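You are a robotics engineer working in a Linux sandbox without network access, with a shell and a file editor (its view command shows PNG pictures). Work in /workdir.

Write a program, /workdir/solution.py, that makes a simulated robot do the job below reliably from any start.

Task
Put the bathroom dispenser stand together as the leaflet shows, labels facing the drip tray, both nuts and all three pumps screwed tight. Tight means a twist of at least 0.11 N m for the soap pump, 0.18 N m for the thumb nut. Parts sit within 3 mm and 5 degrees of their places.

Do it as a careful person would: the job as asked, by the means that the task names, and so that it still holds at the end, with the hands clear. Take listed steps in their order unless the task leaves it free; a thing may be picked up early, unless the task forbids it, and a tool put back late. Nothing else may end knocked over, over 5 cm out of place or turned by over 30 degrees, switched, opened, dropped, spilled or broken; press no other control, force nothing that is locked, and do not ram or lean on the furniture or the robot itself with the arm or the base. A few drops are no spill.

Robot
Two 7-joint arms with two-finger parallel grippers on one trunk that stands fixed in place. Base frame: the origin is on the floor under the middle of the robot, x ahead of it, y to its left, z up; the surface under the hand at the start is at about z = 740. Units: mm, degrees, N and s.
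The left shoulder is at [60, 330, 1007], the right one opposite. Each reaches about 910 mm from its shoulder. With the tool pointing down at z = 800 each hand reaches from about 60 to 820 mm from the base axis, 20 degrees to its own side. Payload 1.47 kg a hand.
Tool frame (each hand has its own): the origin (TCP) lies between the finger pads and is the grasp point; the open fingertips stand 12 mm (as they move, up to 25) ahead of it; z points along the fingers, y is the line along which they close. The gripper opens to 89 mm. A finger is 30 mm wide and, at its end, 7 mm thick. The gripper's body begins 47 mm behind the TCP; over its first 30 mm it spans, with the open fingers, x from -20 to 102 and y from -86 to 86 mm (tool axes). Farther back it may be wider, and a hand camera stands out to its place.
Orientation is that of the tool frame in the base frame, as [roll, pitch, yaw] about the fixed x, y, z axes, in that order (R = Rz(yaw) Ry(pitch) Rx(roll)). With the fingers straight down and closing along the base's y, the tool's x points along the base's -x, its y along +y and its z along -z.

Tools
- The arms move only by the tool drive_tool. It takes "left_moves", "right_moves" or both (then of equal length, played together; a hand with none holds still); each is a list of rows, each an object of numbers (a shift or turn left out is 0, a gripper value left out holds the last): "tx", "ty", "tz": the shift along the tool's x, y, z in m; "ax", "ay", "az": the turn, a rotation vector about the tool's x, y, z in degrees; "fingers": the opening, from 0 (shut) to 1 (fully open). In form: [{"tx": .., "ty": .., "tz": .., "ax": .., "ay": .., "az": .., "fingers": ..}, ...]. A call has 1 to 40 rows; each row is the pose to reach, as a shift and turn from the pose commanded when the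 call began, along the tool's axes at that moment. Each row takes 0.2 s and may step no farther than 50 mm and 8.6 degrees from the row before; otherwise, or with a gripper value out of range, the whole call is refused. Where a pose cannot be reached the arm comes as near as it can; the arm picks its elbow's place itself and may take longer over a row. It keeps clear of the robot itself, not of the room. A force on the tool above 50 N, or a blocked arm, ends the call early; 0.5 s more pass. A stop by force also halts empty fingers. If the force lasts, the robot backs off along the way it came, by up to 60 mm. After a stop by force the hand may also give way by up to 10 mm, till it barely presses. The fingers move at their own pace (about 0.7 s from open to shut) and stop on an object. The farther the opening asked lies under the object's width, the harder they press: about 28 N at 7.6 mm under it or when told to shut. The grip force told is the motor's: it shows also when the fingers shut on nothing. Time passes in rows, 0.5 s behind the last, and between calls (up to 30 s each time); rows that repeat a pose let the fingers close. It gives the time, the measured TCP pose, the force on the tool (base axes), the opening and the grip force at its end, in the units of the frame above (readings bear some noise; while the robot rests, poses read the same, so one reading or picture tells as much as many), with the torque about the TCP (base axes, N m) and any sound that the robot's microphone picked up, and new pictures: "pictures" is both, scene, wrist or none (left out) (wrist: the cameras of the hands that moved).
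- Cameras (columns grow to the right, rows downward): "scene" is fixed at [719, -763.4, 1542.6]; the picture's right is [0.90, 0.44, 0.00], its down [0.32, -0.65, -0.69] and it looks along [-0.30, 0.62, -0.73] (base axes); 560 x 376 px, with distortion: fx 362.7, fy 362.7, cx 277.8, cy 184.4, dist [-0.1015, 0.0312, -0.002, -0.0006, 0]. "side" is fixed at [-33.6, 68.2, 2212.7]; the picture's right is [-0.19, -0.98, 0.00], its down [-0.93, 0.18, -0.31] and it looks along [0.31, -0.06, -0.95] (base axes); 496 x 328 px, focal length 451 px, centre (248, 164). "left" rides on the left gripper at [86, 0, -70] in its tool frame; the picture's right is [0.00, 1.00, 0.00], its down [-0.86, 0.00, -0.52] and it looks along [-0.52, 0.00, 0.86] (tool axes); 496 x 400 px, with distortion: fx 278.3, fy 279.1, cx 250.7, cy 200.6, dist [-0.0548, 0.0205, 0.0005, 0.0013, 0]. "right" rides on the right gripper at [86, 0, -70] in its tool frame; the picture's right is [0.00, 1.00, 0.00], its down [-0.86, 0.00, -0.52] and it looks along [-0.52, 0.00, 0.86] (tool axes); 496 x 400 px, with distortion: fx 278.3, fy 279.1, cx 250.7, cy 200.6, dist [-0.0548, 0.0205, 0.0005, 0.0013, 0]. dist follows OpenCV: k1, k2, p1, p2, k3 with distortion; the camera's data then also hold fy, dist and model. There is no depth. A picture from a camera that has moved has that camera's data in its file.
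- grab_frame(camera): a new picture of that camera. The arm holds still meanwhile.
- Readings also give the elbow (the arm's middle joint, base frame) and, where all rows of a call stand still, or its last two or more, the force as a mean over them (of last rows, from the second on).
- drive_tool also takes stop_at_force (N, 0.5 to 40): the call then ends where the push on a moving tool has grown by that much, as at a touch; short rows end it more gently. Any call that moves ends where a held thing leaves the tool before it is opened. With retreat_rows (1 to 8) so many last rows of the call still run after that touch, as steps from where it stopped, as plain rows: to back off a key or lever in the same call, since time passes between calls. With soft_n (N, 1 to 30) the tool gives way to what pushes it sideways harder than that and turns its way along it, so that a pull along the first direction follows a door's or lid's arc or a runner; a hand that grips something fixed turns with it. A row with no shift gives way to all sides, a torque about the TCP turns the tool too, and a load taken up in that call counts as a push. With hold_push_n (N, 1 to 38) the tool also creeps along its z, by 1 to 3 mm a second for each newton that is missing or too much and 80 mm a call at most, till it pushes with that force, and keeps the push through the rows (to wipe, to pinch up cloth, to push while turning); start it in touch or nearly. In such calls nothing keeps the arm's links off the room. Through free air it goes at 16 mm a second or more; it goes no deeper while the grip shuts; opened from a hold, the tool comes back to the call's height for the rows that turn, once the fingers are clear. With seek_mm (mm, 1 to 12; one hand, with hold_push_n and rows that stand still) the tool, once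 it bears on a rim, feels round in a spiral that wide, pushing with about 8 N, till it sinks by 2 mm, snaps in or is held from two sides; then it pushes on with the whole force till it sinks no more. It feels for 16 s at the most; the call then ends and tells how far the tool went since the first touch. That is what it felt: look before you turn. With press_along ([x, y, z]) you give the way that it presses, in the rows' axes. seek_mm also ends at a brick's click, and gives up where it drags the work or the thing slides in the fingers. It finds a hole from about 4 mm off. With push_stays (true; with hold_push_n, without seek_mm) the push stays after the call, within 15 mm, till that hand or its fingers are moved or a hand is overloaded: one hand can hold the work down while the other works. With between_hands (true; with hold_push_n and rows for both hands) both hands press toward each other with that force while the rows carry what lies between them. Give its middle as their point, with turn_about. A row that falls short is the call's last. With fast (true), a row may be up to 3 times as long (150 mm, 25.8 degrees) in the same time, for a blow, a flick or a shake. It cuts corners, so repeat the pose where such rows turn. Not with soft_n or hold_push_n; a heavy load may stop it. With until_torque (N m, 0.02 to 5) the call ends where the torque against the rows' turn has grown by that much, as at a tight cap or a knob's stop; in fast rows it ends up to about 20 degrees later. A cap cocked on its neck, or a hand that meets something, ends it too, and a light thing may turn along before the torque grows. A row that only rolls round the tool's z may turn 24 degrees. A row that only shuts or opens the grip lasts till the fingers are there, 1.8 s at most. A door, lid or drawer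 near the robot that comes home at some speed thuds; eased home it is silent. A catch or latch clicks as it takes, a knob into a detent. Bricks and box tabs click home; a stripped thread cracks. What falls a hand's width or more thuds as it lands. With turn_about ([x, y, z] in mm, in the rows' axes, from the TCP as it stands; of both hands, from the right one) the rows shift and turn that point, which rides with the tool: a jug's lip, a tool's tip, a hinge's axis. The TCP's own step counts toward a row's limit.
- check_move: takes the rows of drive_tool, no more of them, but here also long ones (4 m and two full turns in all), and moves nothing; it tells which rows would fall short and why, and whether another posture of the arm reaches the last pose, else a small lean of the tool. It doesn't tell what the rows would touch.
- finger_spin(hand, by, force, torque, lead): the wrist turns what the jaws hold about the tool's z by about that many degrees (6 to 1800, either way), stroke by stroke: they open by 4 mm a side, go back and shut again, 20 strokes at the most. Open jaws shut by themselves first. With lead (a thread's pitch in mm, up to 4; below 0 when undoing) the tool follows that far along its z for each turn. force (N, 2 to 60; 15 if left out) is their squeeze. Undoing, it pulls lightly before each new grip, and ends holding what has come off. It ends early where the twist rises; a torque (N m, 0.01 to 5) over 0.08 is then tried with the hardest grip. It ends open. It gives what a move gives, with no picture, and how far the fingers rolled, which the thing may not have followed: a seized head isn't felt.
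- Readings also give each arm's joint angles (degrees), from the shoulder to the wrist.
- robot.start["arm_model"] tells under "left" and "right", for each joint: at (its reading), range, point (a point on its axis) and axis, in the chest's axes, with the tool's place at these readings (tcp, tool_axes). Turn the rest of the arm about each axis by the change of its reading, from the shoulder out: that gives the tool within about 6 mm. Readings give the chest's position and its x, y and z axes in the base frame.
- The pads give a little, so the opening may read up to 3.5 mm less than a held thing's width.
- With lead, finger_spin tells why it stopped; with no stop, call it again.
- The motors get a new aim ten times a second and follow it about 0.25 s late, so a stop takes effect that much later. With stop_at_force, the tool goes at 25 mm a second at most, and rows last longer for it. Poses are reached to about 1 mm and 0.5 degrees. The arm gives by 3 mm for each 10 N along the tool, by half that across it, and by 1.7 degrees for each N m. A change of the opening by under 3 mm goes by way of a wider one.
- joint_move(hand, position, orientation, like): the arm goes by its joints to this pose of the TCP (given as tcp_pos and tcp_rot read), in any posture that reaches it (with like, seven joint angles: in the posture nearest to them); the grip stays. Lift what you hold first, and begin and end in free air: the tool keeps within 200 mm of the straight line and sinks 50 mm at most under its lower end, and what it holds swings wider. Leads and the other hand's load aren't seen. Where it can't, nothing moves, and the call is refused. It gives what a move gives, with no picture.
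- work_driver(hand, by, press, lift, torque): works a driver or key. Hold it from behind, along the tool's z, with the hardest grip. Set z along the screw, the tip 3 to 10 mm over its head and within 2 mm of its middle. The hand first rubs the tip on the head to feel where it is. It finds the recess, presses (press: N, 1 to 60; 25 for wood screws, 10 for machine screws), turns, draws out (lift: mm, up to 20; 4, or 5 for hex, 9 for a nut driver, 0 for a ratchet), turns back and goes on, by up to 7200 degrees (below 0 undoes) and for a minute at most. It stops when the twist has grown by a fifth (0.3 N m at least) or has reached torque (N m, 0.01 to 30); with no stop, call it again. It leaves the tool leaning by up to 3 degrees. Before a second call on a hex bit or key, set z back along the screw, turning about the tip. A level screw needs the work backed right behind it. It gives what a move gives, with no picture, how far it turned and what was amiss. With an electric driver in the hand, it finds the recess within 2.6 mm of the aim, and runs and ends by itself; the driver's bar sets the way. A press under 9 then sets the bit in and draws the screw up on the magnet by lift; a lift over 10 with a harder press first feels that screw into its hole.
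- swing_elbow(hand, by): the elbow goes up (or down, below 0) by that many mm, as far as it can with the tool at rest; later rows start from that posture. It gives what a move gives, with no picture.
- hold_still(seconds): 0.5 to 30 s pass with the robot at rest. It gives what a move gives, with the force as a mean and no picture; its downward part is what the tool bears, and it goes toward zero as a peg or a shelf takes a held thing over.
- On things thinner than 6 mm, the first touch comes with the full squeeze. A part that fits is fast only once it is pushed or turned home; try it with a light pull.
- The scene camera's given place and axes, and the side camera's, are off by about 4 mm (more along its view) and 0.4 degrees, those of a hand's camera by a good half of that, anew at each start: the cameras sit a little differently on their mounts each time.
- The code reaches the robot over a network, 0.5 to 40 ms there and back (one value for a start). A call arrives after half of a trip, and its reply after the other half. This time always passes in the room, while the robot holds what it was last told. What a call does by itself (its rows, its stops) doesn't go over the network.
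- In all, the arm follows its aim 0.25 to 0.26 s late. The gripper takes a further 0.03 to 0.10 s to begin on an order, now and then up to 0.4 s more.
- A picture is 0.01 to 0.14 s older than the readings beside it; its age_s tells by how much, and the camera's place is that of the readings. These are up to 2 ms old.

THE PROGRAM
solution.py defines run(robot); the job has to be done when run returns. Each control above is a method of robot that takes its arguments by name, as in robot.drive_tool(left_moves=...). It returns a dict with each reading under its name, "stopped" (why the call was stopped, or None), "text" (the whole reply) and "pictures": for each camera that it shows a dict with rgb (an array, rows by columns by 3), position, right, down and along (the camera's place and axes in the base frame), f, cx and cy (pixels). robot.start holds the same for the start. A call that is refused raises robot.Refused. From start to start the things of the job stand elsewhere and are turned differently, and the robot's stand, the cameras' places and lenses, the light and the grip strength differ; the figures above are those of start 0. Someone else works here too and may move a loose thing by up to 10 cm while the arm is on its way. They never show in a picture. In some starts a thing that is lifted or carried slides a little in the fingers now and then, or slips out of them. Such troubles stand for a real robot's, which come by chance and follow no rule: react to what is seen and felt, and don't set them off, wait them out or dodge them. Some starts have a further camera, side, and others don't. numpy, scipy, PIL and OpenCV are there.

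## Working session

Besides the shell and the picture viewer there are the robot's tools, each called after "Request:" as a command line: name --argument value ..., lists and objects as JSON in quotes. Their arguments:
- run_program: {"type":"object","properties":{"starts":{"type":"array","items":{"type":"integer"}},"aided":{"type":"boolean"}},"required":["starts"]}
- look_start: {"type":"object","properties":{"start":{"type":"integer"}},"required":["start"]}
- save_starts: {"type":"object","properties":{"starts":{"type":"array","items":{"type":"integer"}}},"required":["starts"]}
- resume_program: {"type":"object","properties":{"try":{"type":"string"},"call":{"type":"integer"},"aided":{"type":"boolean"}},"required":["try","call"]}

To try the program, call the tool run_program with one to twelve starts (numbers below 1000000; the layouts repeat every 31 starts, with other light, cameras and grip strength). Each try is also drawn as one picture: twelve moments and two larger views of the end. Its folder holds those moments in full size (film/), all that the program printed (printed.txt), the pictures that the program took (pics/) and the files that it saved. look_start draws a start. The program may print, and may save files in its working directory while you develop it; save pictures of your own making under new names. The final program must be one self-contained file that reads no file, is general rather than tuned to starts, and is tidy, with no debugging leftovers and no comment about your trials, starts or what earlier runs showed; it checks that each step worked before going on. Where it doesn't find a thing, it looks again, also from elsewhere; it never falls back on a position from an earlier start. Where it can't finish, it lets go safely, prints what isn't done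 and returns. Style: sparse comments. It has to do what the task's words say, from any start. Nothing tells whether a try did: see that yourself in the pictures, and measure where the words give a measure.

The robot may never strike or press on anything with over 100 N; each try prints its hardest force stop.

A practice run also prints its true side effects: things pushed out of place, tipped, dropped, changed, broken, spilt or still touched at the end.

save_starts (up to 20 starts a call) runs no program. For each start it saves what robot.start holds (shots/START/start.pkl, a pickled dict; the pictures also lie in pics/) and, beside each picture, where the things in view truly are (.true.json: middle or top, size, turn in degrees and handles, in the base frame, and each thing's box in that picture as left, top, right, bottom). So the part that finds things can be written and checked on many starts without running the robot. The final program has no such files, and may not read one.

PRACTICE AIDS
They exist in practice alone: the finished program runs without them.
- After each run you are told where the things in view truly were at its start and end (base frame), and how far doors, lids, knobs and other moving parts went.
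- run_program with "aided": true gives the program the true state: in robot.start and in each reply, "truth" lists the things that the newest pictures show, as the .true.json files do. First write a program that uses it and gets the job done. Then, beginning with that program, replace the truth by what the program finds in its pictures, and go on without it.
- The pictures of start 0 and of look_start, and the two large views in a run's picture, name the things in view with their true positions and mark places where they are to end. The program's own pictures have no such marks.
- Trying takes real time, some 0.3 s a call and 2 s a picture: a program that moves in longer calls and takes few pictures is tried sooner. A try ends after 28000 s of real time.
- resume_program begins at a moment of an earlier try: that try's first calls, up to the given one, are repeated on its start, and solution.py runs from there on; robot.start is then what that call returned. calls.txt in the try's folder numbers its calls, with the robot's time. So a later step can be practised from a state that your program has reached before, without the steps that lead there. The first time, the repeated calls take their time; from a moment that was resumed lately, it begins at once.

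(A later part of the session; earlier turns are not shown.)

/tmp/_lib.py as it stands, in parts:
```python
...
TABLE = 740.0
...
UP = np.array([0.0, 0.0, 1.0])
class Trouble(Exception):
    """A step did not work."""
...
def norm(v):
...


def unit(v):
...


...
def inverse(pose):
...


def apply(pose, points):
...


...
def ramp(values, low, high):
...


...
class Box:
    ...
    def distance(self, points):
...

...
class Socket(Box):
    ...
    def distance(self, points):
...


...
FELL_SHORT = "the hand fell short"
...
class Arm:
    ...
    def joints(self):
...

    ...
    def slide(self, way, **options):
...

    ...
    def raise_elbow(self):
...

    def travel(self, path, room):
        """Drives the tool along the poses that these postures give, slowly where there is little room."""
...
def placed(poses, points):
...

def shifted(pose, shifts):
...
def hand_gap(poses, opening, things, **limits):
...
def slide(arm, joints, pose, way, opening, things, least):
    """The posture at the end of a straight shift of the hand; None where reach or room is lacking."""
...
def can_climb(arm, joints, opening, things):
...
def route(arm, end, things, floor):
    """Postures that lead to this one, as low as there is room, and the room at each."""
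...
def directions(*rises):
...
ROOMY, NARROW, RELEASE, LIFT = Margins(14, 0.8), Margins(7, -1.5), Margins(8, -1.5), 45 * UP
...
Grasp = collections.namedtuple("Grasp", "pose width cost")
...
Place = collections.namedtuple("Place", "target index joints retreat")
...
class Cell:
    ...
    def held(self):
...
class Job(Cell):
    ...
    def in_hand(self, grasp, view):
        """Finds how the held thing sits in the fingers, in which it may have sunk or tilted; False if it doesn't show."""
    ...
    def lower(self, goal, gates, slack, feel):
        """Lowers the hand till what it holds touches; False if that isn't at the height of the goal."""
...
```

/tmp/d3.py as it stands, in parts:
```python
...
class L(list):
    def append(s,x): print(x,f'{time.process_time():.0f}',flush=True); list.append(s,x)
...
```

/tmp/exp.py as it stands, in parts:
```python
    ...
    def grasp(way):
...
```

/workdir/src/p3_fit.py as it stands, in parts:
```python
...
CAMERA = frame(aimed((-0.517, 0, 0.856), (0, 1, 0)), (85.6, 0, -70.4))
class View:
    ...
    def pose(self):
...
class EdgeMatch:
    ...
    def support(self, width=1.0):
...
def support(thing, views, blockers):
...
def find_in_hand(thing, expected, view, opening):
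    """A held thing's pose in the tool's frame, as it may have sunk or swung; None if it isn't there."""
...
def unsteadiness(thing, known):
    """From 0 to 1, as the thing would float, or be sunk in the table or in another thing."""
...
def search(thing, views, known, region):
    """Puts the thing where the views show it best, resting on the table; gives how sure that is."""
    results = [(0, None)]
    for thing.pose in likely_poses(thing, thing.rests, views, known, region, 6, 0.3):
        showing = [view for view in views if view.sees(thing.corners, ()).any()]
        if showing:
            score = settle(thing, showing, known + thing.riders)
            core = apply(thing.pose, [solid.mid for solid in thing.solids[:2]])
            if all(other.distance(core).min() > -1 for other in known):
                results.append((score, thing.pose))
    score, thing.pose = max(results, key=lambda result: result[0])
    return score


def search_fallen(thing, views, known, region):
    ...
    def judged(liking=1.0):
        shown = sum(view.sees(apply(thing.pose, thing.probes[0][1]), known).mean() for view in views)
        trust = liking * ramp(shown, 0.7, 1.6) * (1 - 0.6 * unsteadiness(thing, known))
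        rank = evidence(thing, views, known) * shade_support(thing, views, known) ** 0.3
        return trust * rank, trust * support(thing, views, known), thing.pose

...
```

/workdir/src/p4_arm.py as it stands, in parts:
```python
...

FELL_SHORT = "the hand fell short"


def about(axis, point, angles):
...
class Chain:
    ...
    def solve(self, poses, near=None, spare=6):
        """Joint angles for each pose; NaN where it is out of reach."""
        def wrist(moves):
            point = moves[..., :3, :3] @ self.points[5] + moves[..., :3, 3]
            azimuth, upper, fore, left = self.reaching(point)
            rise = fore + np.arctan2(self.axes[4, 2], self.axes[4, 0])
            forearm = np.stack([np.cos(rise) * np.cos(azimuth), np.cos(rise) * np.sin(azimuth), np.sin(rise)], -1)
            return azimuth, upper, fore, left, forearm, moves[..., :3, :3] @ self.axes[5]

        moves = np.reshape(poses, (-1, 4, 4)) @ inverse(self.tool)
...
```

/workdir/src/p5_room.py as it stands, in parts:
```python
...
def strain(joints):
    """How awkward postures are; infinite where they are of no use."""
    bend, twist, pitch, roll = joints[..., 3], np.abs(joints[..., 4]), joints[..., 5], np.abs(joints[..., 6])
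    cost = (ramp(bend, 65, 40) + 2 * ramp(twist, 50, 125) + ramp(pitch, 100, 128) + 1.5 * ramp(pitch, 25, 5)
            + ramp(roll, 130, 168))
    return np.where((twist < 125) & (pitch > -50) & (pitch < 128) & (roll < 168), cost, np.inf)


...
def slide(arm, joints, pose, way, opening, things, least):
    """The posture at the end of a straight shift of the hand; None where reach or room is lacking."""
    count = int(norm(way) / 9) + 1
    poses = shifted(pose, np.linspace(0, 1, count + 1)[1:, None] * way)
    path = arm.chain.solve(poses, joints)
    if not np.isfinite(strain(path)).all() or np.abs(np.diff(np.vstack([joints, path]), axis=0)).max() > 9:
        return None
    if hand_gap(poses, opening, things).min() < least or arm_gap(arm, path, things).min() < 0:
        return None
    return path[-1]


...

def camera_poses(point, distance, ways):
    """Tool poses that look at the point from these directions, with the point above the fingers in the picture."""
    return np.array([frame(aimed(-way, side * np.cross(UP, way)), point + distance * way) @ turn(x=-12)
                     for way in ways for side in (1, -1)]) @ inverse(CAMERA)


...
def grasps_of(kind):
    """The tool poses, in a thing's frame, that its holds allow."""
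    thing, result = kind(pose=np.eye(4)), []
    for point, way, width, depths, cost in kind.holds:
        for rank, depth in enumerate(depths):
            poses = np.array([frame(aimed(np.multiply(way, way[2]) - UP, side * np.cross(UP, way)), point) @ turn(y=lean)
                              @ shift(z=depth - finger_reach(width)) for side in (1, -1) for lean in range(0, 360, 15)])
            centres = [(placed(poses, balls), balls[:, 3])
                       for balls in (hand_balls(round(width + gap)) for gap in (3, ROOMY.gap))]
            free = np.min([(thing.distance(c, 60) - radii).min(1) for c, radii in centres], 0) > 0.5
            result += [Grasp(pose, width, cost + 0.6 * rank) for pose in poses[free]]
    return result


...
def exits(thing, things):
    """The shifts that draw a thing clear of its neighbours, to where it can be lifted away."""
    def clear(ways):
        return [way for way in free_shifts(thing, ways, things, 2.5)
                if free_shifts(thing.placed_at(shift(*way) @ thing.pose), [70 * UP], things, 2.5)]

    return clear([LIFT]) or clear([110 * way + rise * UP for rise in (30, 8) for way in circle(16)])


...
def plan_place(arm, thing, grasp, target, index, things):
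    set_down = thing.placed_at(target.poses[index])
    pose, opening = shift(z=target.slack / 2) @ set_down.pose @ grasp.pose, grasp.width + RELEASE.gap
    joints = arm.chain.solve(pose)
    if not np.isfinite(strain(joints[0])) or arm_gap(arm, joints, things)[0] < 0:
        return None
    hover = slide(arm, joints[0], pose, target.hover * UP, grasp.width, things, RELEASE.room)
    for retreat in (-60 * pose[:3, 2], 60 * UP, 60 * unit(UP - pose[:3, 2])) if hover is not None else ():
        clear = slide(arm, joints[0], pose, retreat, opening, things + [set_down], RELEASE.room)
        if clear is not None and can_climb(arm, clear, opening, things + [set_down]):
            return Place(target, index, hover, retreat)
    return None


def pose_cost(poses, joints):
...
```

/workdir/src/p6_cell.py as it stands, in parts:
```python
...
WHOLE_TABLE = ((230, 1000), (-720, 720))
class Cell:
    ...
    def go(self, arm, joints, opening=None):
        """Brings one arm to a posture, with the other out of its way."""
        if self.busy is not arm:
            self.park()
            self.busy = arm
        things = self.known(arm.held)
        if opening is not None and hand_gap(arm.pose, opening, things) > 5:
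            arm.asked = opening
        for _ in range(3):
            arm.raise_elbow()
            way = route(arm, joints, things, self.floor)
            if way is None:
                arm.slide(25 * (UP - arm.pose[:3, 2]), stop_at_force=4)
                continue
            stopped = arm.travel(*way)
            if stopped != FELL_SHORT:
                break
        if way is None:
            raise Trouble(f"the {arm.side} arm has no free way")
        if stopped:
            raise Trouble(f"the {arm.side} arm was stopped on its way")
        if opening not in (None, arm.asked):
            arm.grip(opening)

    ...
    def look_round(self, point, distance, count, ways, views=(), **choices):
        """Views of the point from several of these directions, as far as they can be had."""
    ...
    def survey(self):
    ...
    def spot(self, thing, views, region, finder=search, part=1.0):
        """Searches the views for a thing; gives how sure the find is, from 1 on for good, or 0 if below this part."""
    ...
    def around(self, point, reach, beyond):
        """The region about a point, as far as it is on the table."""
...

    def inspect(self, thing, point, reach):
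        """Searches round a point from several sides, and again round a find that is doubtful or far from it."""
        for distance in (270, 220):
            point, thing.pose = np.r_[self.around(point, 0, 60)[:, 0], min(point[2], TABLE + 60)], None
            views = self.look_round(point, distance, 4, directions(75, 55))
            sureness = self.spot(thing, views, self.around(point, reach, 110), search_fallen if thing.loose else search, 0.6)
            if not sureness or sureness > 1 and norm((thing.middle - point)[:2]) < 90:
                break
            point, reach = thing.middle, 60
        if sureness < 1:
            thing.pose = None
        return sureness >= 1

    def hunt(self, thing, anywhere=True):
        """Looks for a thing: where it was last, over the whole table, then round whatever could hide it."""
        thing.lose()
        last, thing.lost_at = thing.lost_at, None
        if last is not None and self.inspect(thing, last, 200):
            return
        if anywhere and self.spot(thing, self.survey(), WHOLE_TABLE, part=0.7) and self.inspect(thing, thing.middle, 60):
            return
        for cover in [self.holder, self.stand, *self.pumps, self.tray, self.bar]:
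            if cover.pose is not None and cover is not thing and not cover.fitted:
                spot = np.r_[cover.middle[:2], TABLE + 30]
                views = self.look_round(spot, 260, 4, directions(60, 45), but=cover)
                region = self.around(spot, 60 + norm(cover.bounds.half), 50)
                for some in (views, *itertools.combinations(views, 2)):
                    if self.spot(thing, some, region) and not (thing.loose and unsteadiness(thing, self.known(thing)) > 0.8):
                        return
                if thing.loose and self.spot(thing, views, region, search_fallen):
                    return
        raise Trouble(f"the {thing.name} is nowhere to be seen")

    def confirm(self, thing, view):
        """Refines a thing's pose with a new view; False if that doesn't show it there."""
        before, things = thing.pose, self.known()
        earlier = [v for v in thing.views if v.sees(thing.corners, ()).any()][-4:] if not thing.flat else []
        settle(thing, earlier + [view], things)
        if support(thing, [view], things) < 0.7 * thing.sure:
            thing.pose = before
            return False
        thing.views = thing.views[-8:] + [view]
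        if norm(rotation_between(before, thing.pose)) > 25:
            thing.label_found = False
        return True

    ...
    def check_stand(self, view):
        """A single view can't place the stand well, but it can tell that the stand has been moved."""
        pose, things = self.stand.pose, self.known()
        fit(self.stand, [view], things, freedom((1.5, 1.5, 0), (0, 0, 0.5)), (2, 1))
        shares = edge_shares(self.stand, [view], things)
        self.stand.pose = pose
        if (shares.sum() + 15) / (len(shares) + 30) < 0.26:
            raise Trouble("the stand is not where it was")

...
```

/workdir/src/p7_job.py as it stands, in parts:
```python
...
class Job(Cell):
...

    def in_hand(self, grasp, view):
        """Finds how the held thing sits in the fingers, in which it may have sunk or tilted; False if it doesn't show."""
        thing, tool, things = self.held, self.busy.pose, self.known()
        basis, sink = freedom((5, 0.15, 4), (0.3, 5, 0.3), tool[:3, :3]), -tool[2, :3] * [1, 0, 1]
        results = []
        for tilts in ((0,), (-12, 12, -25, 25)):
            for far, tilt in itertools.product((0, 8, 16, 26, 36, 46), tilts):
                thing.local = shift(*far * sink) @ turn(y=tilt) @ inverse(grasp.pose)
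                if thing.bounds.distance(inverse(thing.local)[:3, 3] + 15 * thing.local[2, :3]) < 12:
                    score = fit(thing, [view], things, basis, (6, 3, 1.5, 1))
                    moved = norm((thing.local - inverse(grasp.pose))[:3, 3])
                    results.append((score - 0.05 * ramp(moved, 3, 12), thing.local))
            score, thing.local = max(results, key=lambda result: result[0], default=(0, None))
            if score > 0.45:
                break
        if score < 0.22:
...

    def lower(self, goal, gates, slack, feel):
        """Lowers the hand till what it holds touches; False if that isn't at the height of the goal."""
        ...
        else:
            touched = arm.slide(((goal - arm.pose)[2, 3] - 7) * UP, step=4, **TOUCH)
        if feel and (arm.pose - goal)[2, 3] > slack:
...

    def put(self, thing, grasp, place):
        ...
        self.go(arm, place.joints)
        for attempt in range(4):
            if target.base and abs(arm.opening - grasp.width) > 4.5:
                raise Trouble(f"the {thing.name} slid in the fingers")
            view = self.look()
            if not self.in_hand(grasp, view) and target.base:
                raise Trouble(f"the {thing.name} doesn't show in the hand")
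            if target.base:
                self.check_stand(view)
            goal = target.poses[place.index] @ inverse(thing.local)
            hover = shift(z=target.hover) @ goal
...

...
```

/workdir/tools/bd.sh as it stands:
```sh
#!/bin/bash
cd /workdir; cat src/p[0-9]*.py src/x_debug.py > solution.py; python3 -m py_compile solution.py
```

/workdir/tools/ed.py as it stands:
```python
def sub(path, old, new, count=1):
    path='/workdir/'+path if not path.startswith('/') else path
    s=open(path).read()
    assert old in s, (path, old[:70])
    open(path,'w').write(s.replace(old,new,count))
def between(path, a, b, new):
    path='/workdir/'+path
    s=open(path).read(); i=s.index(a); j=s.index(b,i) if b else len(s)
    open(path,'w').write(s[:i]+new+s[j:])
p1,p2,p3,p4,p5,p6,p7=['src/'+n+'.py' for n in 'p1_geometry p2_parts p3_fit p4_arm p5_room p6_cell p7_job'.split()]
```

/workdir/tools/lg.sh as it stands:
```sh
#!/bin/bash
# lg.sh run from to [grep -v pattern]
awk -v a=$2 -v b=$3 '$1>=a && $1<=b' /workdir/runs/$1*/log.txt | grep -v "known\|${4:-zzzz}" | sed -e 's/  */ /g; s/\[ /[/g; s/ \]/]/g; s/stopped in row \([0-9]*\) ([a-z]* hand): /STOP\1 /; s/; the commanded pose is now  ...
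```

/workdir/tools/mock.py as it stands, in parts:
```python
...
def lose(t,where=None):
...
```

```bash
cd /workdir; W=190 tools/lg.sh 031_start131 268 284 "look\|support\|evidence\| fit \|best_fit" ; echo ------; W=190 tools/lg.sh 031_start131 640 656 "look\|support\|evidence\| fit \|best_fit"
```

```text
 268 446.1 > l d3 [0 0 0 0 0 3.5] @[500.6 -7.6 884.4] q[17 23 23 103 -10 56 -40] F[-3.3 -1.5 -0.4] T[0.05, -0.09, 0.27] w26.4
 268 446.1 = tighten True 
 269 447.0 > l d1 [0 0 0 0 0 0] @[501.5 -6.8 884.5] q[17 23 23 103 -10 56 -40] F[0.8 -0.3 -0.2] T[0.0, -0.02, 0.01] w37.9
 270 448.1 > l d3 [-0.2 0.3 -60 0 0 0] @[501.2 -6.7 943.3] q[17 19 24 98 -8 64 -42] F[-0.3 0.8 0.6] T[0.0, 0.0, 0.0] w37.9
 270 448.1 = screw thumb nut [500.4 -6.4 870.8] yaw-52.1 | true [500.0, -7.0, 871.0] 137.0 0 err[0.4 0.6 -0.2] 
 270 448.1 make_sure thumb nut [500.4 -6.4 862.7] yaw-52.1 | true [500.0, -7.0, 871.0] 137.0 0 err[0.4 0.6 -8.3] is not all the way down
 272 451.2 > l d12 [23.8 54.9 -42.9 18 -27.4 63.7] @[448.9 -35.4 987.1] q[26 10 31 108 -40 67 -77] F[0 -0.3 0.3] T[0.01, 0.06, -0.01] w0.0
 273 451.2 settle_upright 0.57 thumb nut [500.6 -6.7 862.4] yaw-52.1 | true [500.0, -7.0, 863.0] 113.0 0 err[0.6 0.3 -0.6]
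 273 451.2 in_seat True 
 273 451.2 = make_sure thumb nut [500.6 -6.7 862.4] yaw-52.1 | true [500.0, -7.0, 863.0] 113.0 0 err[0.6 0.3 -0.6] 
 273 451.2 = fasten cpu3
 273 451.2 fasten
 273 451.2 bring thumb nut [333.8 -116 748.7] yaw0.0 | true [333.0, -116.0, 749.0] 26.0 0 err[0.8 0 -0.3]
 273 451.2 = plan_step thumb nut [333.8 -116 748.7] yaw0.0 | true [333.0, -116.0, 749.0] 26.0 0 err[0.8 0 -0.3] 
 274 454.0 > l d7 [193.8 -11.6 51.1 -8.1 30.2 -29.3] @[333.3 -116.2 845] q[27 22 34 114 -16 48 -50] F[-0.2 -1.1 -0.4] T[-0.01, 0.0, 0.01] w39.9
 275 454.0 = confirm True thumb nut [333.4 -116.7 748.7] yaw0.0 | true [333.0, -116.0, 749.0] 26.0 0 err[0.4 -0.7 -0.3] 
 275 454.0 take thumb nut [333.4 -116.7 748.7] yaw0.0 | true [333.0, -116.0, 749.0] 26.0 0 err[0.4 -0.7 -0.3] pick(left w26.3 at[0 0 29.3] z[0 0 -1] lift[0 0 45])
 276 457.5 > l d3 [0.8 0 70 0 0 0] {f6} @[333.8 -117 774.5] q[31 30 29 116 -23 40 -46] F[-0.8 -0.8 -0.1] T[-0.04, -0.02, -0.05] w39.9
 277 458.3 > l d1 [-0.1 0.5 5.2 0 0 0] {f6} @[333.2 -116.3 768.5] q[31 31 29 116 -24 39 -45] F[-0.5 0.6 0.3] T[0.02, 0.0, -0.01] w39.9
 278 459.4 > l d1 [0 0 0 0 0 0] @[333.2 -116.2 768.5] q[31 31 29 116 -24 39 -45] F[-0.8 0.3 -0.2] T[-0.02, 0.0, -0.02] w0.0
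 279 460.5 > l d1 [0 0 0 0 0 0] @[333.2 -116.2 768.5] q[31 31 29 116 -24 39 -45] F[0.3 -0.3 -0.6] T[-0.02, -0.01, -0.03] w39.9
 280 461.9 > l d4 [0.1 -0.5 -75.2 0 0 0] @[333.7 -115.3 844.4] q[27 22 34 114 -16 48 -50] F[-1.2 0.5 -0.4] T[-0.06, 0.01, -0.03] w39.9
 280 461.9 !! take the fingers missed the thumb nut
 280 461.9 !! bring the fingers missed the thumb nut
 280 461.9 !! fasten the fingers missed the thumb nut
 280 461.9 recover
 280 461.9 review
 280 461.9 measure_stand
 281 464.8 > l d11 [-290.6 -151.6 -89.5 -0.2 -0.8 -30] @[611.6 59.5 934.2] q[11 32 21 81 -12 70 -57] F[1.4 -0.3 -0.6] T[-0.02, 0.02, 0.0] w0.0
 283 468.1 > l d13 [1.2 1.2 0 -1.4 0 -90] @[608.8 57.9 934.1] q[21 30 6 82 -3 69 28] F[-0.4 0.6 0] T[-0.03, 0.02, 0.0] w0.0
------
 640 1074.5 > r d1 [0 0 0 0 0 0] @[597.5 74.1 886.3] q[54 50 -30 62 24 74 91] F[-0.7 -0.5 0.3] T[0.05, -0.01, -0.01] w31.6 hardest press of base, trunk or arm so far: 35 N stops so far: 7
 641 1075.2 > r d1 [0 0 0 0 0 -3.5] @[597.9 73.8 886.3] q[54 50 -30 63 23 73 88] F[0.6 -0.2 -0.3] T[0.0, -0.06, -0.03] w31.6 hardest press of base, trunk or arm so far: 35 N stops so far: 7
 642 1076.3 > r d1 [0 0 0 0 0 0] @[597.6 74.6 886.5] q[54 50 -30 62 23 73 88] F[0.4 -0.2 -0.3] T[0.02, 0.02, 0.0] w45.7 hardest press of base, trunk or arm so far: 35 N stops so far: 7
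 643 1077.6 > r d3 [0.2 0 -60 0 0 0] @[597.4 73.3 946.1] q[52 48 -30 55 22 82 89] F[-0.1 0.4 0.1] T[-0.03, 0.03, 0.0] w45.7 hardest press of base, trunk or arm so far: 35 N stops so far: 7
 643 1077.6 = screw soap pump [601.7 66.2 851] yaw25.6 | true [604.0, 66.0, 851.0] 38.0 0 err[-2.3 0.2 0] 
 643 1077.6 make_sure soap pump [601.7 66.2 845.4] yaw25.6 | true [604.0, 66.0, 851.0] 38.0 0 err[-2.3 0.2 -5.6] is not all the way down
 645 1080.9 > r d11 [-119.8 78.7 -14 14.9 52.5 -29] @[471.9 140.9 958.7] q[100 44 -49 86 -25 65 101] F[1 0.1 -0.9] T[0.02, 0.03, -0.01] w0.1 hardest press of base, trunk or arm so far: 35 N 
 646 1080.9 settle_upright 0.49 soap pump [603.5 66.9 845] yaw38.9 | true [604.0, 66.0, 845.0] 39.0 0 err[-0.5 0.9 0]
 646 1080.9 in_seat True 
 646 1080.9 = make_sure soap pump [603.5 66.9 845] yaw38.9 | true [604.0, 66.0, 845.0] 39.0 0 err[-0.5 0.9 0] 
 646 1080.9 = fasten cpu12
 646 1080.9 fasten
 646 1080.9 bring soap pump [528.4 -336.1 765.7] yaw69.3 tilt102.8 | true [529.0, -335.0, 768.0] 71.0 102 err[-0.6 -1.1 -2.3]
 646 1080.9 = plan_step soap pump [528.4 -336.1 765.7] yaw69.3 tilt102.8 | true [529.0, -335.0, 768.0] 71.0 102 err[-0.6 -1.1 -2.3] 
 647 1083.5 > r swing0 {'by': 300} @[472 141 959] q[76 35 -14 84 -48 75 113] F[-0.4 -0.3 -0.8] T[-0.01, 0.0, 0.04] w0.1 right hand out of reach, approached as far as the arm can: row 1 harde
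 648 1089.3 > r d26 [59 426.9 277.3 -60.4 -34.6 150] @[482.4 -357.9 846.3] q[31 -4 -38 147 23 26 159] F[0.1 -0.2 -0.2] T[0.02, 0.0, -0.02] w46.2 hardest press of base, trunk or arm so far: 3
 649 1089.3 = confirm True soap pump [528.9 -335.5 767.4] yaw70.8 tilt101.4 | true [529.0, -335.0, 768.0] 71.0 102 err[-0.1 -0.5 -0.6] 
 649 1089.3 = confirm True pump holder [637.4 -275.1 779] yaw66.6 | true [638.0, -275.0, 779.0] -113.0 0 err[-0.6 -0.1 0] 
 649 1089.3 take soap pump [528.9 -335.5 767.4] yaw70.8 tilt101.4 | true [529.0, -335.0, 768.0] 71.0 102 err[-0.1 -0.5 -0.6] pick(right w31.6 at[-17.8 -10.3 75] z[0.9 0.5 0] lift[0 0 45])
 650 1091.0 > r d1 [-2.5 -1.7 -1.5 -1.9 1.2 1] @[484.7 -359.7 847.7] q[31 -3 -39 145 27 28 156] F[-0.3 -0.2 0.7] T[0.0, 0.0, 0.01] w46.2 hardest press of base, trunk or arm so far: 35 N stop
 651 1094.6 > r d3 [0 0 70 0 0 0] {f6} @[501.2 -342.6 786.6] q[30 12 -32 141 53 25 137] F[0.3 -0.5 2] T[0.06, -0.03, -0.03] w46.2 hardest press of base, trunk or arm so far: 35 N stops so fa
 652 1095.3 > r d1 [0 0 0 0 0 0] @[500.5 -343.3 786.3] q[30 12 -32 141 54 25 136] F[0.7 0.6 4.4] T[0.14, -0.04, -0.04] w46.2 hardest press of base, trunk or arm so far: 35 N stops so far: 7
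 653 1097.2 > r d3 [2.4 -3.4 -65 0.1 0.1 -0.2] @[482.6 -361.4 844.1] q[31 -3 -39 146 28 28 154] F[0.5 -0.7 -0.7] T[0.01, 0.01, -0.01] w46.1 hardest press of base, trunk or arm so far: 35 N s
 653 1097.2 !! take the fingers did not get to the soap pump
 653 1097.2 !! bring the fingers did not get to the soap pump
 653 1097.2 !! fasten the fingers did not get to the soap pump
 653 1097.2 recover
 653 1097.2 review
 653 1097.2 measure_stand
 654 1098.3 > r swing0 {'by': 300} @[482.8 -361.7 844.1] q[31 -3 -39 146 28 28 154] F[0.7 0 -0.7] T[-0.01, -0.02, -0.01] w46.1 right hand out of reach, approached as far as the arm can: row 
 655 1102.6 > r d15 [-89.4 379.5 35.1 -16.2 4.8 -93.5] @[607.8 0.6 922.3] q[38 30 -16 88 32 58 98] F[-0.4 0 -0.9] T[0.01, 0.01, 0.01] w0.1 hardest press of base, trunk or arm so far: 35 N st
```

```bash
cd /workdir; export OMP_NUM_THREADS=1 OPENBLAS_NUM_THREADS=1; python3 - <<'E'
exec(open('/workdir/tools/ed.py').read())
between(p7,'    def in_hand(self','    def lower(self','''    def in_hand(self, grasp, view):
        """Finds how the held thing sits in the fingers; False if it doesn't show there."""
        expected = inverse(grasp.pose)
        found = find_in_hand(self.held, expected, view, self.busy.opening)
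        self.held.local = expected if found is None else found
        return found is not None

''')
sub(p7,"(goal - arm.pose)[2, 3] - 7)","(goal - arm.pose)[2, 3] - 14)")
# end-on cost
sub(p5,'''            result += [Grasp(pose, width, cost + 0.6 * rank) for pose in poses[free]]
''','''            sight = unit(placed(poses, CAMERA[None, :3, 3])[:, 0] - point)
            end_on = ramp(np.abs(sight[:, 2]), 0.82, 0.97) * (kind is Pump)
            result += [Grasp(pose, width, cost + 0.6 * rank + more) for pose, more in zip(poses[free], end_on[free])]
''')
sub(p5,'''    """The tool poses, in a thing's frame, that its holds allow."""''','''    """The tool poses, in a thing's frame, that its holds allow. A pump that is seen end-on is hard to judge."""''')
# other shoulder
sub(p4,'''            return azimuth, upper, fore, left, forearm, moves[..., :3, :3] @ self.axes[5]
''','''            left = np.minimum(left, norm(point[..., :2] - self.shoulder[:2] * [1, -1]) - OTHER_ARM)
            return azimuth, upper, fore, left, forearm, moves[..., :3, :3] @ self.axes[5]
''')
sub(p4,'''FELL_SHORT = "the hand fell short"
''','''FELL_SHORT = "the hand fell short"
OTHER_ARM = 225.0
''')
sub(p4,'''"""Joint angles for each pose; NaN where it is out of reach."""''','''"""Joint angles for each pose; NaN where it is out of reach, or too near the other shoulder."""''')
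sub(p5,'''            + ramp(roll, 130, 168))''','''            + ramp(roll, 130, 168) + ramp(joints[..., 0], 50, 75))''')
# slide
sub(p5,'''    count = int(norm(way) / 9) + 1
    poses = shifted(pose, np.linspace(0, 1, count + 1)[1:, None] * way)
''','''    poses = shifted(pose, np.linspace(0, 1, int(norm(way) / 6) + 2)[1:, None] ** 1.5 * way)
''')
sub(p5,'''    for retreat in (-60 * pose[:3, 2], 60 * UP, 60 * unit(UP - pose[:3, 2])) if hover is not None else ():
        clear = slide(arm, joints[0], pose, retreat, opening, things + [set_down], RELEASE.room)
        if clear is not None and can_climb(arm, clear, opening, things + [set_down]):
            return Place(target, index, hover, retreat)
''','''    for retreat in (-60 * pose[:3, 2], 60 * UP, 60 * unit(UP - pose[:3, 2])) if hover is not None else ():
        clear = slide(arm, joints[0], pose, retreat, opening, things + [set_down], RELEASE.room)
        if clear is not None and can_climb(arm, clear, opening, things + [set_down]):
            gap = hand_gap(shifted(pose, np.linspace(0, 1, 21)[:, None] * retreat), opening, [set_down], table=0)
            if gap.min() > min(gap[0], 1) - 0.3:
                return Place(target, index, hover, retreat)
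''')
sub(p5,'''    return clear([LIFT]) or clear(''','''    if isinstance(thing, Pump) and thing.pose[2, 2] > 0.8 and any(
            isinstance(other, Bottle) and other.distance(apply(thing.pose, 15 * UP[None]))[0] < 0 for other in things):
        return [70 * thing.pose[:3, 2]]
    return clear([LIFT]) or clear(''')
sub(p6,"(shares.sum() + 15) / (len(shares) + 30)","(shares.sum() + 25) / (len(shares) + 50)")
E
grep -n "search(\|search_fallen(\|settle(" src/p*.py; W=170 tools/lg.sh 031_start135 700 900 "look\|support\|evidence\| fit \|best_fit\|> [lr] \|install" | head -120
```

```text
src/p3_fit.py:317:def settle(thing, views, blockers):
src/p3_fit.py:378:def search(thing, views, known, region):
src/p3_fit.py:384:            score = settle(thing, showing, known + thing.riders)
src/p3_fit.py:392:def search_fallen(thing, views, known, region):
src/p3_fit.py:412:            settle(thing, views, known)
src/p3_fit.py:417:        settle(thing, views, known)
src/p6_cell.py:165:        settle(thing, earlier + [view], things)
 713 1427.2 tighten
 719 1434.0 = tighten True 
 724 1439.0 = screw soap pump [562.2 115 851.1] yaw-109.9 | true [561.0, 112.0, 851.0] -87.0 0 err[1.2 3 0.1] 
 724 1439.0 make_sure soap pump [562.2 115 845.4] yaw-109.9 | true [561.0, 112.0, 851.0] -87.0 0 err[1.2 3 -5.6] is not all the way down
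 727 1443.0 settle_upright 0.49 soap pump [562.9 112.7 844.8] yaw-91.9 | true [562.0, 113.0, 845.0] -92.0 0 err[0.9 -0.3 -0.2]
 727 1443.0 in_seat True 
 727 1443.0 = make_sure soap pump [562.9 112.7 844.8] yaw-91.9 | true [562.0, 113.0, 845.0] -92.0 0 err[0.9 -0.3 -0.2] 
 727 1443.0 = fasten cpu11
 727 1443.0 fasten
 727 1443.0 bring soap pump [583.3 -262.5 755.4] yaw-13.2 tilt91.5 | true [585.0, -263.0, 756.0] -8.0 90 err[-1.7 0.5 -0.6]
 727 1443.0 = plan_step soap pump [583.3 -262.5 755.4] yaw-13.2 tilt91.5 | true [585.0, -263.0, 756.0] -8.0 90 err[-1.7 0.5 -0.6] 
 729 1449.9 = confirm True soap pump [574.4 -262 766] yaw175.6 tilt91.3 | true [585.0, -263.0, 756.0] -8.0 90 err[-10.6 1 10] 
 729 1449.9 = confirm True pump holder [631.9 -259.2 779] yaw89.9 | true [632.0, -260.0, 779.0] -90.0 0 err[-0.1 0.8 0] 
 729 1449.9 = plan_step soap pump [574.4 -262 766] yaw175.6 tilt91.3 | true [585.0, -263.0, 756.0] -8.0 90 err[-10.6 1 10] 
 730 1453.3 take soap pump [574.4 -262 766] yaw175.6 tilt91.3 | true [585.0, -263.0, 756.0] -8.0 90 err[-10.6 1 10] pick(right w31.6 at[5.1 -19.2 80.3] z[-0.2 0.9 -0.3] l
 734 1460.6 = take soap pump [574.3 -261.8 811] yaw175.6 tilt91.3 | true [585.0, -263.0, 756.0] -8.0 90 err[-10.7 1.2 55] 
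 734 1460.6 put soap pump [574.3 -261.8 811] yaw175.6 tilt91.3 | true [585.0, -263.0, 756.0] -8.0 90 err[-10.7 1.2 55] grasp([5.1 -19.2 80.3] z[-0.25, 0.93, -0.26]) place
 736 1468.2 = in_hand True soap pump [579.4 33.5 953.3] yaw18.3 tilt2.4 | true [566.0, 40.0, 952.0] -72.0 2 err[13.4 -6.5 1.3] [1.6 0 1.6] 
 736 1468.2 = check_stand 
 737 1469.3 lower 3 False
 747 1480.3 = lower True 
 749 1482.5 = put soap pump [579.7 32.9 851] yaw18.1 | true [562.0, 113.0, 845.0] -92.0 0 err[17.7 -80.1 6] 
 749 1482.5 = bring soap pump [579.7 32.9 851] yaw18.1 | true [562.0, 113.0, 845.0] -92.0 0 err[17.7 -80.1 6] cpu4
 749 1482.5 aim_spout soap pump [579.7 32.9 851] yaw18.1 | true [562.0, 113.0, 845.0] -92.0 0 err[17.7 -80.1 6]
 753 1489.3 make_sure soap pump [579.7 32.9 851] yaw18.1 | true [567.0, 38.0, 851.0] -72.0 0 err[12.7 -5.1 0] did not stay on its thread
 753 1489.3 settle_upright 0.43 soap pump [567.7 38.7 851] yaw-72.9 | true [567.0, 38.0, 851.0] -72.0 0 err[0.7 0.7 0]
 753 1489.3 in_seat True 
 753 1489.3 = make_sure soap pump [567.7 38.7 851] yaw-72.9 | true [567.0, 38.0, 851.0] -72.0 0 err[0.7 0.7 0] 
 762 1500.5 lower 2.50 True
 764 1502.7 = lower True 
 771 1510.7 make_sure soap pump [567.4 40.9 851] yaw-86.9 | true [566.0, 41.0, 851.0] -86.0 0 err[1.4 -0.1 0] did not stay on its thread
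 771 1510.7 settle_upright 0.41 soap pump [567.3 40.7 851.2] yaw-86.4 | true [566.0, 41.0, 851.0] -86.0 0 err[1.3 -0.3 0.2]
 771 1510.7 in_seat True 
 771 1510.7 = make_sure soap pump [567.3 40.7 851.2] yaw-86.4 | true [566.0, 41.0, 851.0] -86.0 0 err[1.3 -0.3 0.2] 
 771 1510.7 = aim_spout soap pump [567.3 40.7 851.2] yaw-86.4 | true [566.0, 41.0, 851.0] -86.0 0 err[1.3 -0.3 0.2] cpu2
 771 1510.7 screw soap pump [567.3 40.7 851.2] yaw-86.4 | true [566.0, 41.0, 851.0] -86.0 0 err[1.3 -0.3 0.2]
 808 1565.6 tighten
 815 1574.2 = tighten True 
 820 1579.7 = screw soap pump [567.7 43.8 851.2] yaw-106.0 | true [566.0, 41.0, 851.0] -86.0 0 err[1.7 2.8 0.2] 
 820 1579.7 make_sure soap pump [567.7 43.8 845.4] yaw-106.0 | true [566.0, 41.0, 851.0] -86.0 0 err[1.7 2.8 -5.6] is not all the way down
 823 1583.3 settle_upright 0.48 soap pump [566.8 41.1 845] yaw-86.1 | true [566.0, 41.0, 845.0] -86.0 0 err[0.8 0.1 0]
 823 1583.3 in_seat True 
 823 1583.3 = make_sure soap pump [566.8 41.1 845] yaw-86.1 | true [566.0, 41.0, 845.0] -86.0 0 err[0.8 0.1 0] 
 823 1583.3 = fasten cpu8
 823 1583.3 fasten
 823 1583.3 bring soap pump [386.7 -259 759.1] yaw-14.6 tilt102.8 | true [388.0, -259.0, 758.0] -15.0 102 err[-1.3 0 1.1]
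 823 1583.3 = plan_step soap pump [386.7 -259 759.1] yaw-14.6 tilt102.8 | true [388.0, -259.0, 758.0] -15.0 102 err[-1.3 0 1.1] 
 825 1588.0 = confirm True soap pump [386.6 -259.3 759.2] yaw-19.3 tilt102.3 | true [388.0, -259.0, 758.0] -15.0 102 err[-1.4 -0.3 1.2] 
 825 1588.0 take soap pump [386.6 -259.3 759.2] yaw-19.3 tilt102.3 | true [388.0, -259.0, 758.0] -15.0 102 err[-1.4 -0.3 1.2] pick(right w31.6 at[17.2 4.6 80.3] z[-0.8 -0
 830 1597.0 = take soap pump [387.3 -259.8 803.7] yaw-19.5 tilt102.3 | true [388.0, -259.0, 758.0] -15.0 102 err[-0.7 -0.8 45.7] 
 830 1597.0 put soap pump [387.3 -259.8 803.7] yaw-19.5 tilt102.3 | true [388.0, -259.0, 758.0] -15.0 102 err[-0.7 -0.8 45.7] grasp([17.2 4.6 80.3] z[-0.84, -0.22, -0.5])
 833 1604.6 = in_hand True soap pump [567.2 -32.3 946.6] yaw-86.8 tilt5.0 | true [566.0, -33.0, 953.0] -87.0 7 err[1.2 0.7 -6.4] [-3.7 0 4] 
 833 1604.6 = check_stand 
 834 1607.6 lower 3 False
 843 1618.6 = lower False 
 845 1620.1 = in_hand True soap pump [570.5 -26 959.5] yaw-86.7 tilt2.4 | true [570.0, -28.0, 953.0] -85.0 4 err[0.5 2 6.5] [2 0 -2.4] 
 845 1620.1 = check_stand 
 846 1622.9 lower 3 True
 854 1638.9 = lower False 
 856 1640.2 = in_hand True soap pump [569.6 -27.1 948.1] yaw-86.8 tilt2.5 | true [569.0, -30.0, 942.0] -84.0 5 err[0.6 2.9 6.1] [-0.4 0 -3.8] 
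 856 1640.2 = check_stand 
 857 1642.7 lower 3 True
 862 1657.5 = lower False 
 864 1658.5 = in_hand True soap pump [568.2 -29.2 960] yaw-86.5 tilt0.2 | true [567.0, -32.0, 947.0] -84.0 4 err[1.2 2.8 13] [5.5 0 -7.9] cpu2
 864 1658.5 = check_stand 
 865 1662.0 lower 3 True
 870 1684.3 = lower False 
 871 1685.2 !! put the soap pump does not go home
 871 1685.2 !! bring the soap pump does not go home
 871 1685.2 !! fasten the soap pump does not go home
 871 1685.2 recover
 871 1685.2 set_aside
 872 1685.2 = in_hand True soap pump [568.5 -23.2 946.2] yaw-86.7 tilt6.6 | true [570.0, -31.0, 939.0] -84.0 9 err[-1.5 7.8 7.2] [1.2 0 9.7] cpu2
 872 1685.2 !! set_aside the soap pump cannot be set down
 872 1685.2 !! recover the soap pump cannot be set down
 872 1685.2 recover
 872 1685.2 set_aside
 873 1685.2 = in_hand True soap pump [570.6 -29.9 936.3] yaw-86.7 tilt7.5 | true [570.0, -31.0, 939.0] -84.0 9 err[0.6 1.1 -2.7] [-17.7 0 -12.3] cpu2
 873 1685.2 put soap pump [570.6 -29.9 936.3] yaw-86.7 tilt7.5 | true [570.0, -31.0, 939.0] -84.0 9 err[0.6 1.1 -2.7] grasp([14 3.5 83.3] z[-0.89, -0.24, -0.38]) place([4
 875 1696.4 = in_hand True soap pump [409.9 -50.9 796.4] yaw-166.9 tilt86.9 | true [409.0, -60.0, 805.0] 126.0 103 err[0.9 9.1 -8.6] [21.1 0 11.4] 
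 876 1698.7 lower 4 False
 877 1701.6 = lower True 
 879 1703.9 = put soap pump [412 -63.8 757.7] yaw135.6 tilt102.0 | true [409.0, -60.0, 805.0] 126.0 103 err[3 -3.8 -47.3] 
 879 1703.9 = set_aside cpu5
 879 1703.9 review
 879 1703.9 measure_stand
 885 1713.8 = measure_stand cpu3
 885 1713.8 settle_upright 0.71 drip tray [515.9 37.9 759.8] yaw90.3 | true [517.0, 38.0, 760.0] 90.0 0 err[-1.1 -0.1 -0.2]
 885 1713.8 in_seat True 
 885 1713.8 = review cpu3
 885 1713.8 = recover cpu8
 885 1713.8 draw_stand_near
 885 1713.8 = draw_stand_near 
 885 1713.8 fasten
 885 1713.8 = fasten 
 885 1713.8 fasten
 885 1713.8 = fasten 
 885 1713.8 fasten
 885 1713.8 = fasten 
 885 1713.8 fasten
 885 1713.8 = fasten 
 885 1713.8 fasten
 885 1713.8 bring soap pump [412 -63.8 757.7] yaw135.6 tilt102.0 | true [409.0, -76.0, 758.0] 145.0 102 err[3 12.2 -0.3]
 885 1713.8 = plan_step soap pump [412 -63.8 757.7] yaw135.6 tilt102.0 | true [409.0, -76.0, 758.0] 145.0 102 err[3 12.2 -0.3] 
 887 1719.7 = confirm True soap pump [409.5 -75.9 758.5] yaw143.0 tilt101.0 | true [409.0, -76.0, 758.0] 145.0 102 err[0.5 0.1 0.5] 
 887 1719.7 = plan_step soap pump [409.5 -75.9 758.5] yaw143.0 tilt101.0 | true [409.0, -76.0, 758.0] 145.0 102 err[0.5 0.1 0.5] 
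 888 1722.1 take soap pump [409.5 -75.9 758.5] yaw143.0 tilt101.0 | true [409.0, -76.0, 758.0] 145.0 102 err[0.5 0.1 0.5] pick(right w31.6 at[17.2 4.6 80.3] z[-0.8 -0.2 -
 892 1729.5 = take soap pump [409.8 -75.6 804.1] yaw143.2 tilt100.9 | true [409.0, -76.0, 758.0] 145.0 102 err[0.8 0.4 46.1] 
 892 1729.5 put soap pump [409.8 -75.6 804.1] yaw143.2 tilt100.9 | true [409.0, -76.0, 758.0] 145.0 102 err[0.8 0.4 46.1] grasp([17.2 4.6 80.3] z[-0.84, -0.22, -0.5]) pla
 894 1735.0 = in_hand True soap pump [559.6 -29.8 954.1] yaw-89.5 tilt4.3 | true [560.0, -33.0, 951.0] -90.0 1 err[-0.4 3.2 3.1] [5.2 0 4.4] 
 894 1735.0 = check_stand 
 895 1737.5 lower 3 False
```

```bash
cd /workdir; export OMP_NUM_THREADS=1 OPENBLAS_NUM_THREADS=1; python3 - <<'E'
exec(open('/workdir/tools/ed.py').read())
sub(p3,'''def search(thing, views, known, region):
''','''def core_gap(thing, others):
    core = apply(thing.pose, [solid.mid for solid in thing.solids[:2]])
    return min((other.distance(core).min() for other in others if other is not thing), default=np.inf)


def is_double(thing, known):
    """Whether the thing has been put where another of its kind is known to be."""
    return core_gap(thing, [other for other in known if other.name == thing.name]) < 5


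def search(thing, views, known, region):
''')
sub(p3,'''            core = apply(thing.pose, [solid.mid for solid in thing.solids[:2]])
            if all(other.distance(core).min() > -1 for other in known):
''','''            if core_gap(thing, known) > -1 and not is_double(thing, known):
''')
sub(p3,"* (1 - 0.6 * unsteadiness(thing, known))\n","* (1 - 0.6 * unsteadiness(thing, known)) * (not is_double(thing, known))\n")
sub(p6,"        if support(thing, [view], things) < 0.7 * thing.sure:","        if support(thing, [view], things) < 0.7 * thing.sure or is_double(thing, things):")
between(p6,'    def inspect(self','        for cover in','''    def inspect(self, thing, point, reach, doubtful):
        """Searches round a point from several sides, and again round a find that is doubtful or far from it.

        A doubtful find that both rounds agree on is added to the list.
        """
        spines = []
        for distance in (270, 220):
            point, thing.pose = np.r_[self.around(point, 0, 60)[:, 0], min(point[2], TABLE + 60)], None
            views = self.look_round(point, distance, 4, directions(75, 55))
            sureness = self.spot(thing, views, self.around(point, reach, 110), search_fallen if thing.loose else search, 0.6)
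            if not sureness or sureness > 1 and (spines or norm((thing.middle - point)[:2]) < 90):
                return bool(sureness)
            point, reach = thing.middle, 60
            spines.append(apply(thing.pose, thing.spine))
        if norm(spines[0] - spines[1]).max() < 5:
            doubtful.append((thing.pose, thing.views))
        thing.pose = None
        return False

    def hunt(self, thing, anywhere=True):
        """Looks for a thing: where it was last, over the whole table, then round whatever could hide it."""
        thing.lose()
        last, thing.lost_at, doubtful = thing.lost_at, None, []
        if last is not None and self.inspect(thing, last, 200, doubtful):
            return
        if anywhere and self.spot(thing, self.survey(), WHOLE_TABLE, part=0.7):
            if self.inspect(thing, thing.middle, 60, doubtful):
                return
''')
sub(p6,'''        raise Trouble(f"the {thing.name} is nowhere to be seen")
''','''        if not doubtful:
            raise Trouble(f"the {thing.name} is nowhere to be seen")
        thing.pose, thing.views = doubtful[0]
''')
between(p6,'        for _ in range(3):\n            arm.raise_elbow()','        if way is None:\n            raise','''        for attempt in range(4):
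            arm.raise_elbow()
            way = route(arm, joints, things, self.floor)
            stopped = way and arm.travel(*way)
            if way and stopped != FELL_SHORT:
                break
            if attempt or not way:
                back_off(arm, things)
''')
sub(p5,'''def camera_poses(''','''def back_off(arm, things):
    """Draws the hand a little toward the open air on its own side if there is room, else back and up."""
    way = 70 * unit((450, 250 * arm.outward, 1100) - arm.pose[:3, 3])
    room = hand_gap(shifted(arm.pose, np.outer(np.linspace(0, 1, 8), way)), arm.opening, things).min()
    arm.slide(way if room > 10 else 25 * (UP - arm.pose[:3, 2]), stop_at_force=4)


def camera_poses(''')
E
sed -n '/def hunt/,/def confirm/p' src/p6_cell.py; tools/bd.sh; (time python3 tools/mock.py 17 10 0 3 > /tmp/m1.txt 2>&1) & (time python3 tools/mock.py 2 8 12 20 > /tmp/m2.txt 2>&1); wait; cat /tmp/m1.txt /tmp/m2.txt | cut -c1-260
```

```text
    def hunt(self, thing, anywhere=True):
        """Looks for a thing: where it was last, over the whole table, then round whatever could hide it."""
        thing.lose()
        last, thing.lost_at, doubtful = thing.lost_at, None, []
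        if last is not None and self.inspect(thing, last, 200, doubtful):
            return
        if anywhere and self.spot(thing, self.survey(), WHOLE_TABLE, part=0.7):
            if self.inspect(thing, thing.middle, 60, doubtful):
                return
        for cover in [self.holder, self.stand, *self.pumps, self.tray, self.bar]:
            if cover.pose is not None and cover is not thing and not cover.fitted:
                spot = np.r_[cover.middle[:2], TABLE + 30]
                views = self.look_round(spot, 260, 4, directions(60, 45), but=cover)
                region = self.around(spot, 60 + norm(cover.bounds.half), 50)
                for some in (views, *itertools.combinations(views, 2)):
                    if self.spot(thing, some, region) and not (thing.loose and unsteadiness(thing, self.known(thing)) > 0.8):
                        return
                if thing.loose and self.spot(thing, views, region, search_fallen):
                    return
        if not doubtful:
            raise Trouble(f"the {thing.name} is nowhere to be seen")
        thing.pose, thing.views = doubtful[0]

    def confirm(self, thing, view):
17 cpu39 t823 c390 p75 tray:r0 sham:l0 cond:l0 wash:l0 bar:l0 nut:r0 nut:r0 pump:r13>90 pump:r3>90 pump:r22>90
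10 cpu45 t871 c408 p80 drag[-100,-40]0r0x0 tray:r0 sham:r15 cond:r0 wash:l0 bar:l0 nut:r15* nut:r0 nut:r0 pump:r29x>90 pump:l3>90 pump:r15>75
0 cpu25 t826 c389 p74 tray:r0 sham:r0 cond:l0 wash:l0 bar:l0 nut:r0 nut:r0 pump:r27>75 pump:r12>90 pump:r12>90
3 cpu28 t918 c432 p80 tray:r0 sham:l0 cond:l0 wash:l0 bar:l0 nut:l0 nut:r15* nut:r0 pump:l67w4*>67 pump:l42>60 pump:l27>75 pump:r30>60
2 cpu41 t885 c411 p74 tray:r0 sham:l0 cond:l0 wash:r0 bar:l0 nut:r0* nut:l0 nut:r0 pump:l42>60 pump:r44>60 pump:r42>60
8 cpu60 t892 c427 p85 drag[-140,20]1r10x3 sham:r0* drag[-140,20]0r10x3 tray:r0 sham:r0 cond:l0 wash:l0 bar:l0 nut:l0* nut:r0 nut:r0 pump:r27>75 pump:l12>90 pump:r15w23>0
12 cpu45 t980 c464 p89 drag[-100,80]0l10x-67 drag[-60,-140]0l10x68 tray:r0 sham:l15 cond:l0 wash:l0 bar:l0 nut:l0 nut:r15* nut:r0 pump:r53>60 hold:r6x pump:r27w4*>32 pump:l27>75 pump:r57>45
20 cpu18 t817 c390 p74 tray:r0 sham:l0 cond:l0 wash:l0 bar:l0 nut:r0 nut:r0 pump:r12x>90 pump:r17>90 pump:r17x>90
real	2m18.394s
user	2m13.918s
sys	0m0.874s

real	2m44.991s
user	2m39.317s
sys	0m1.465s
```

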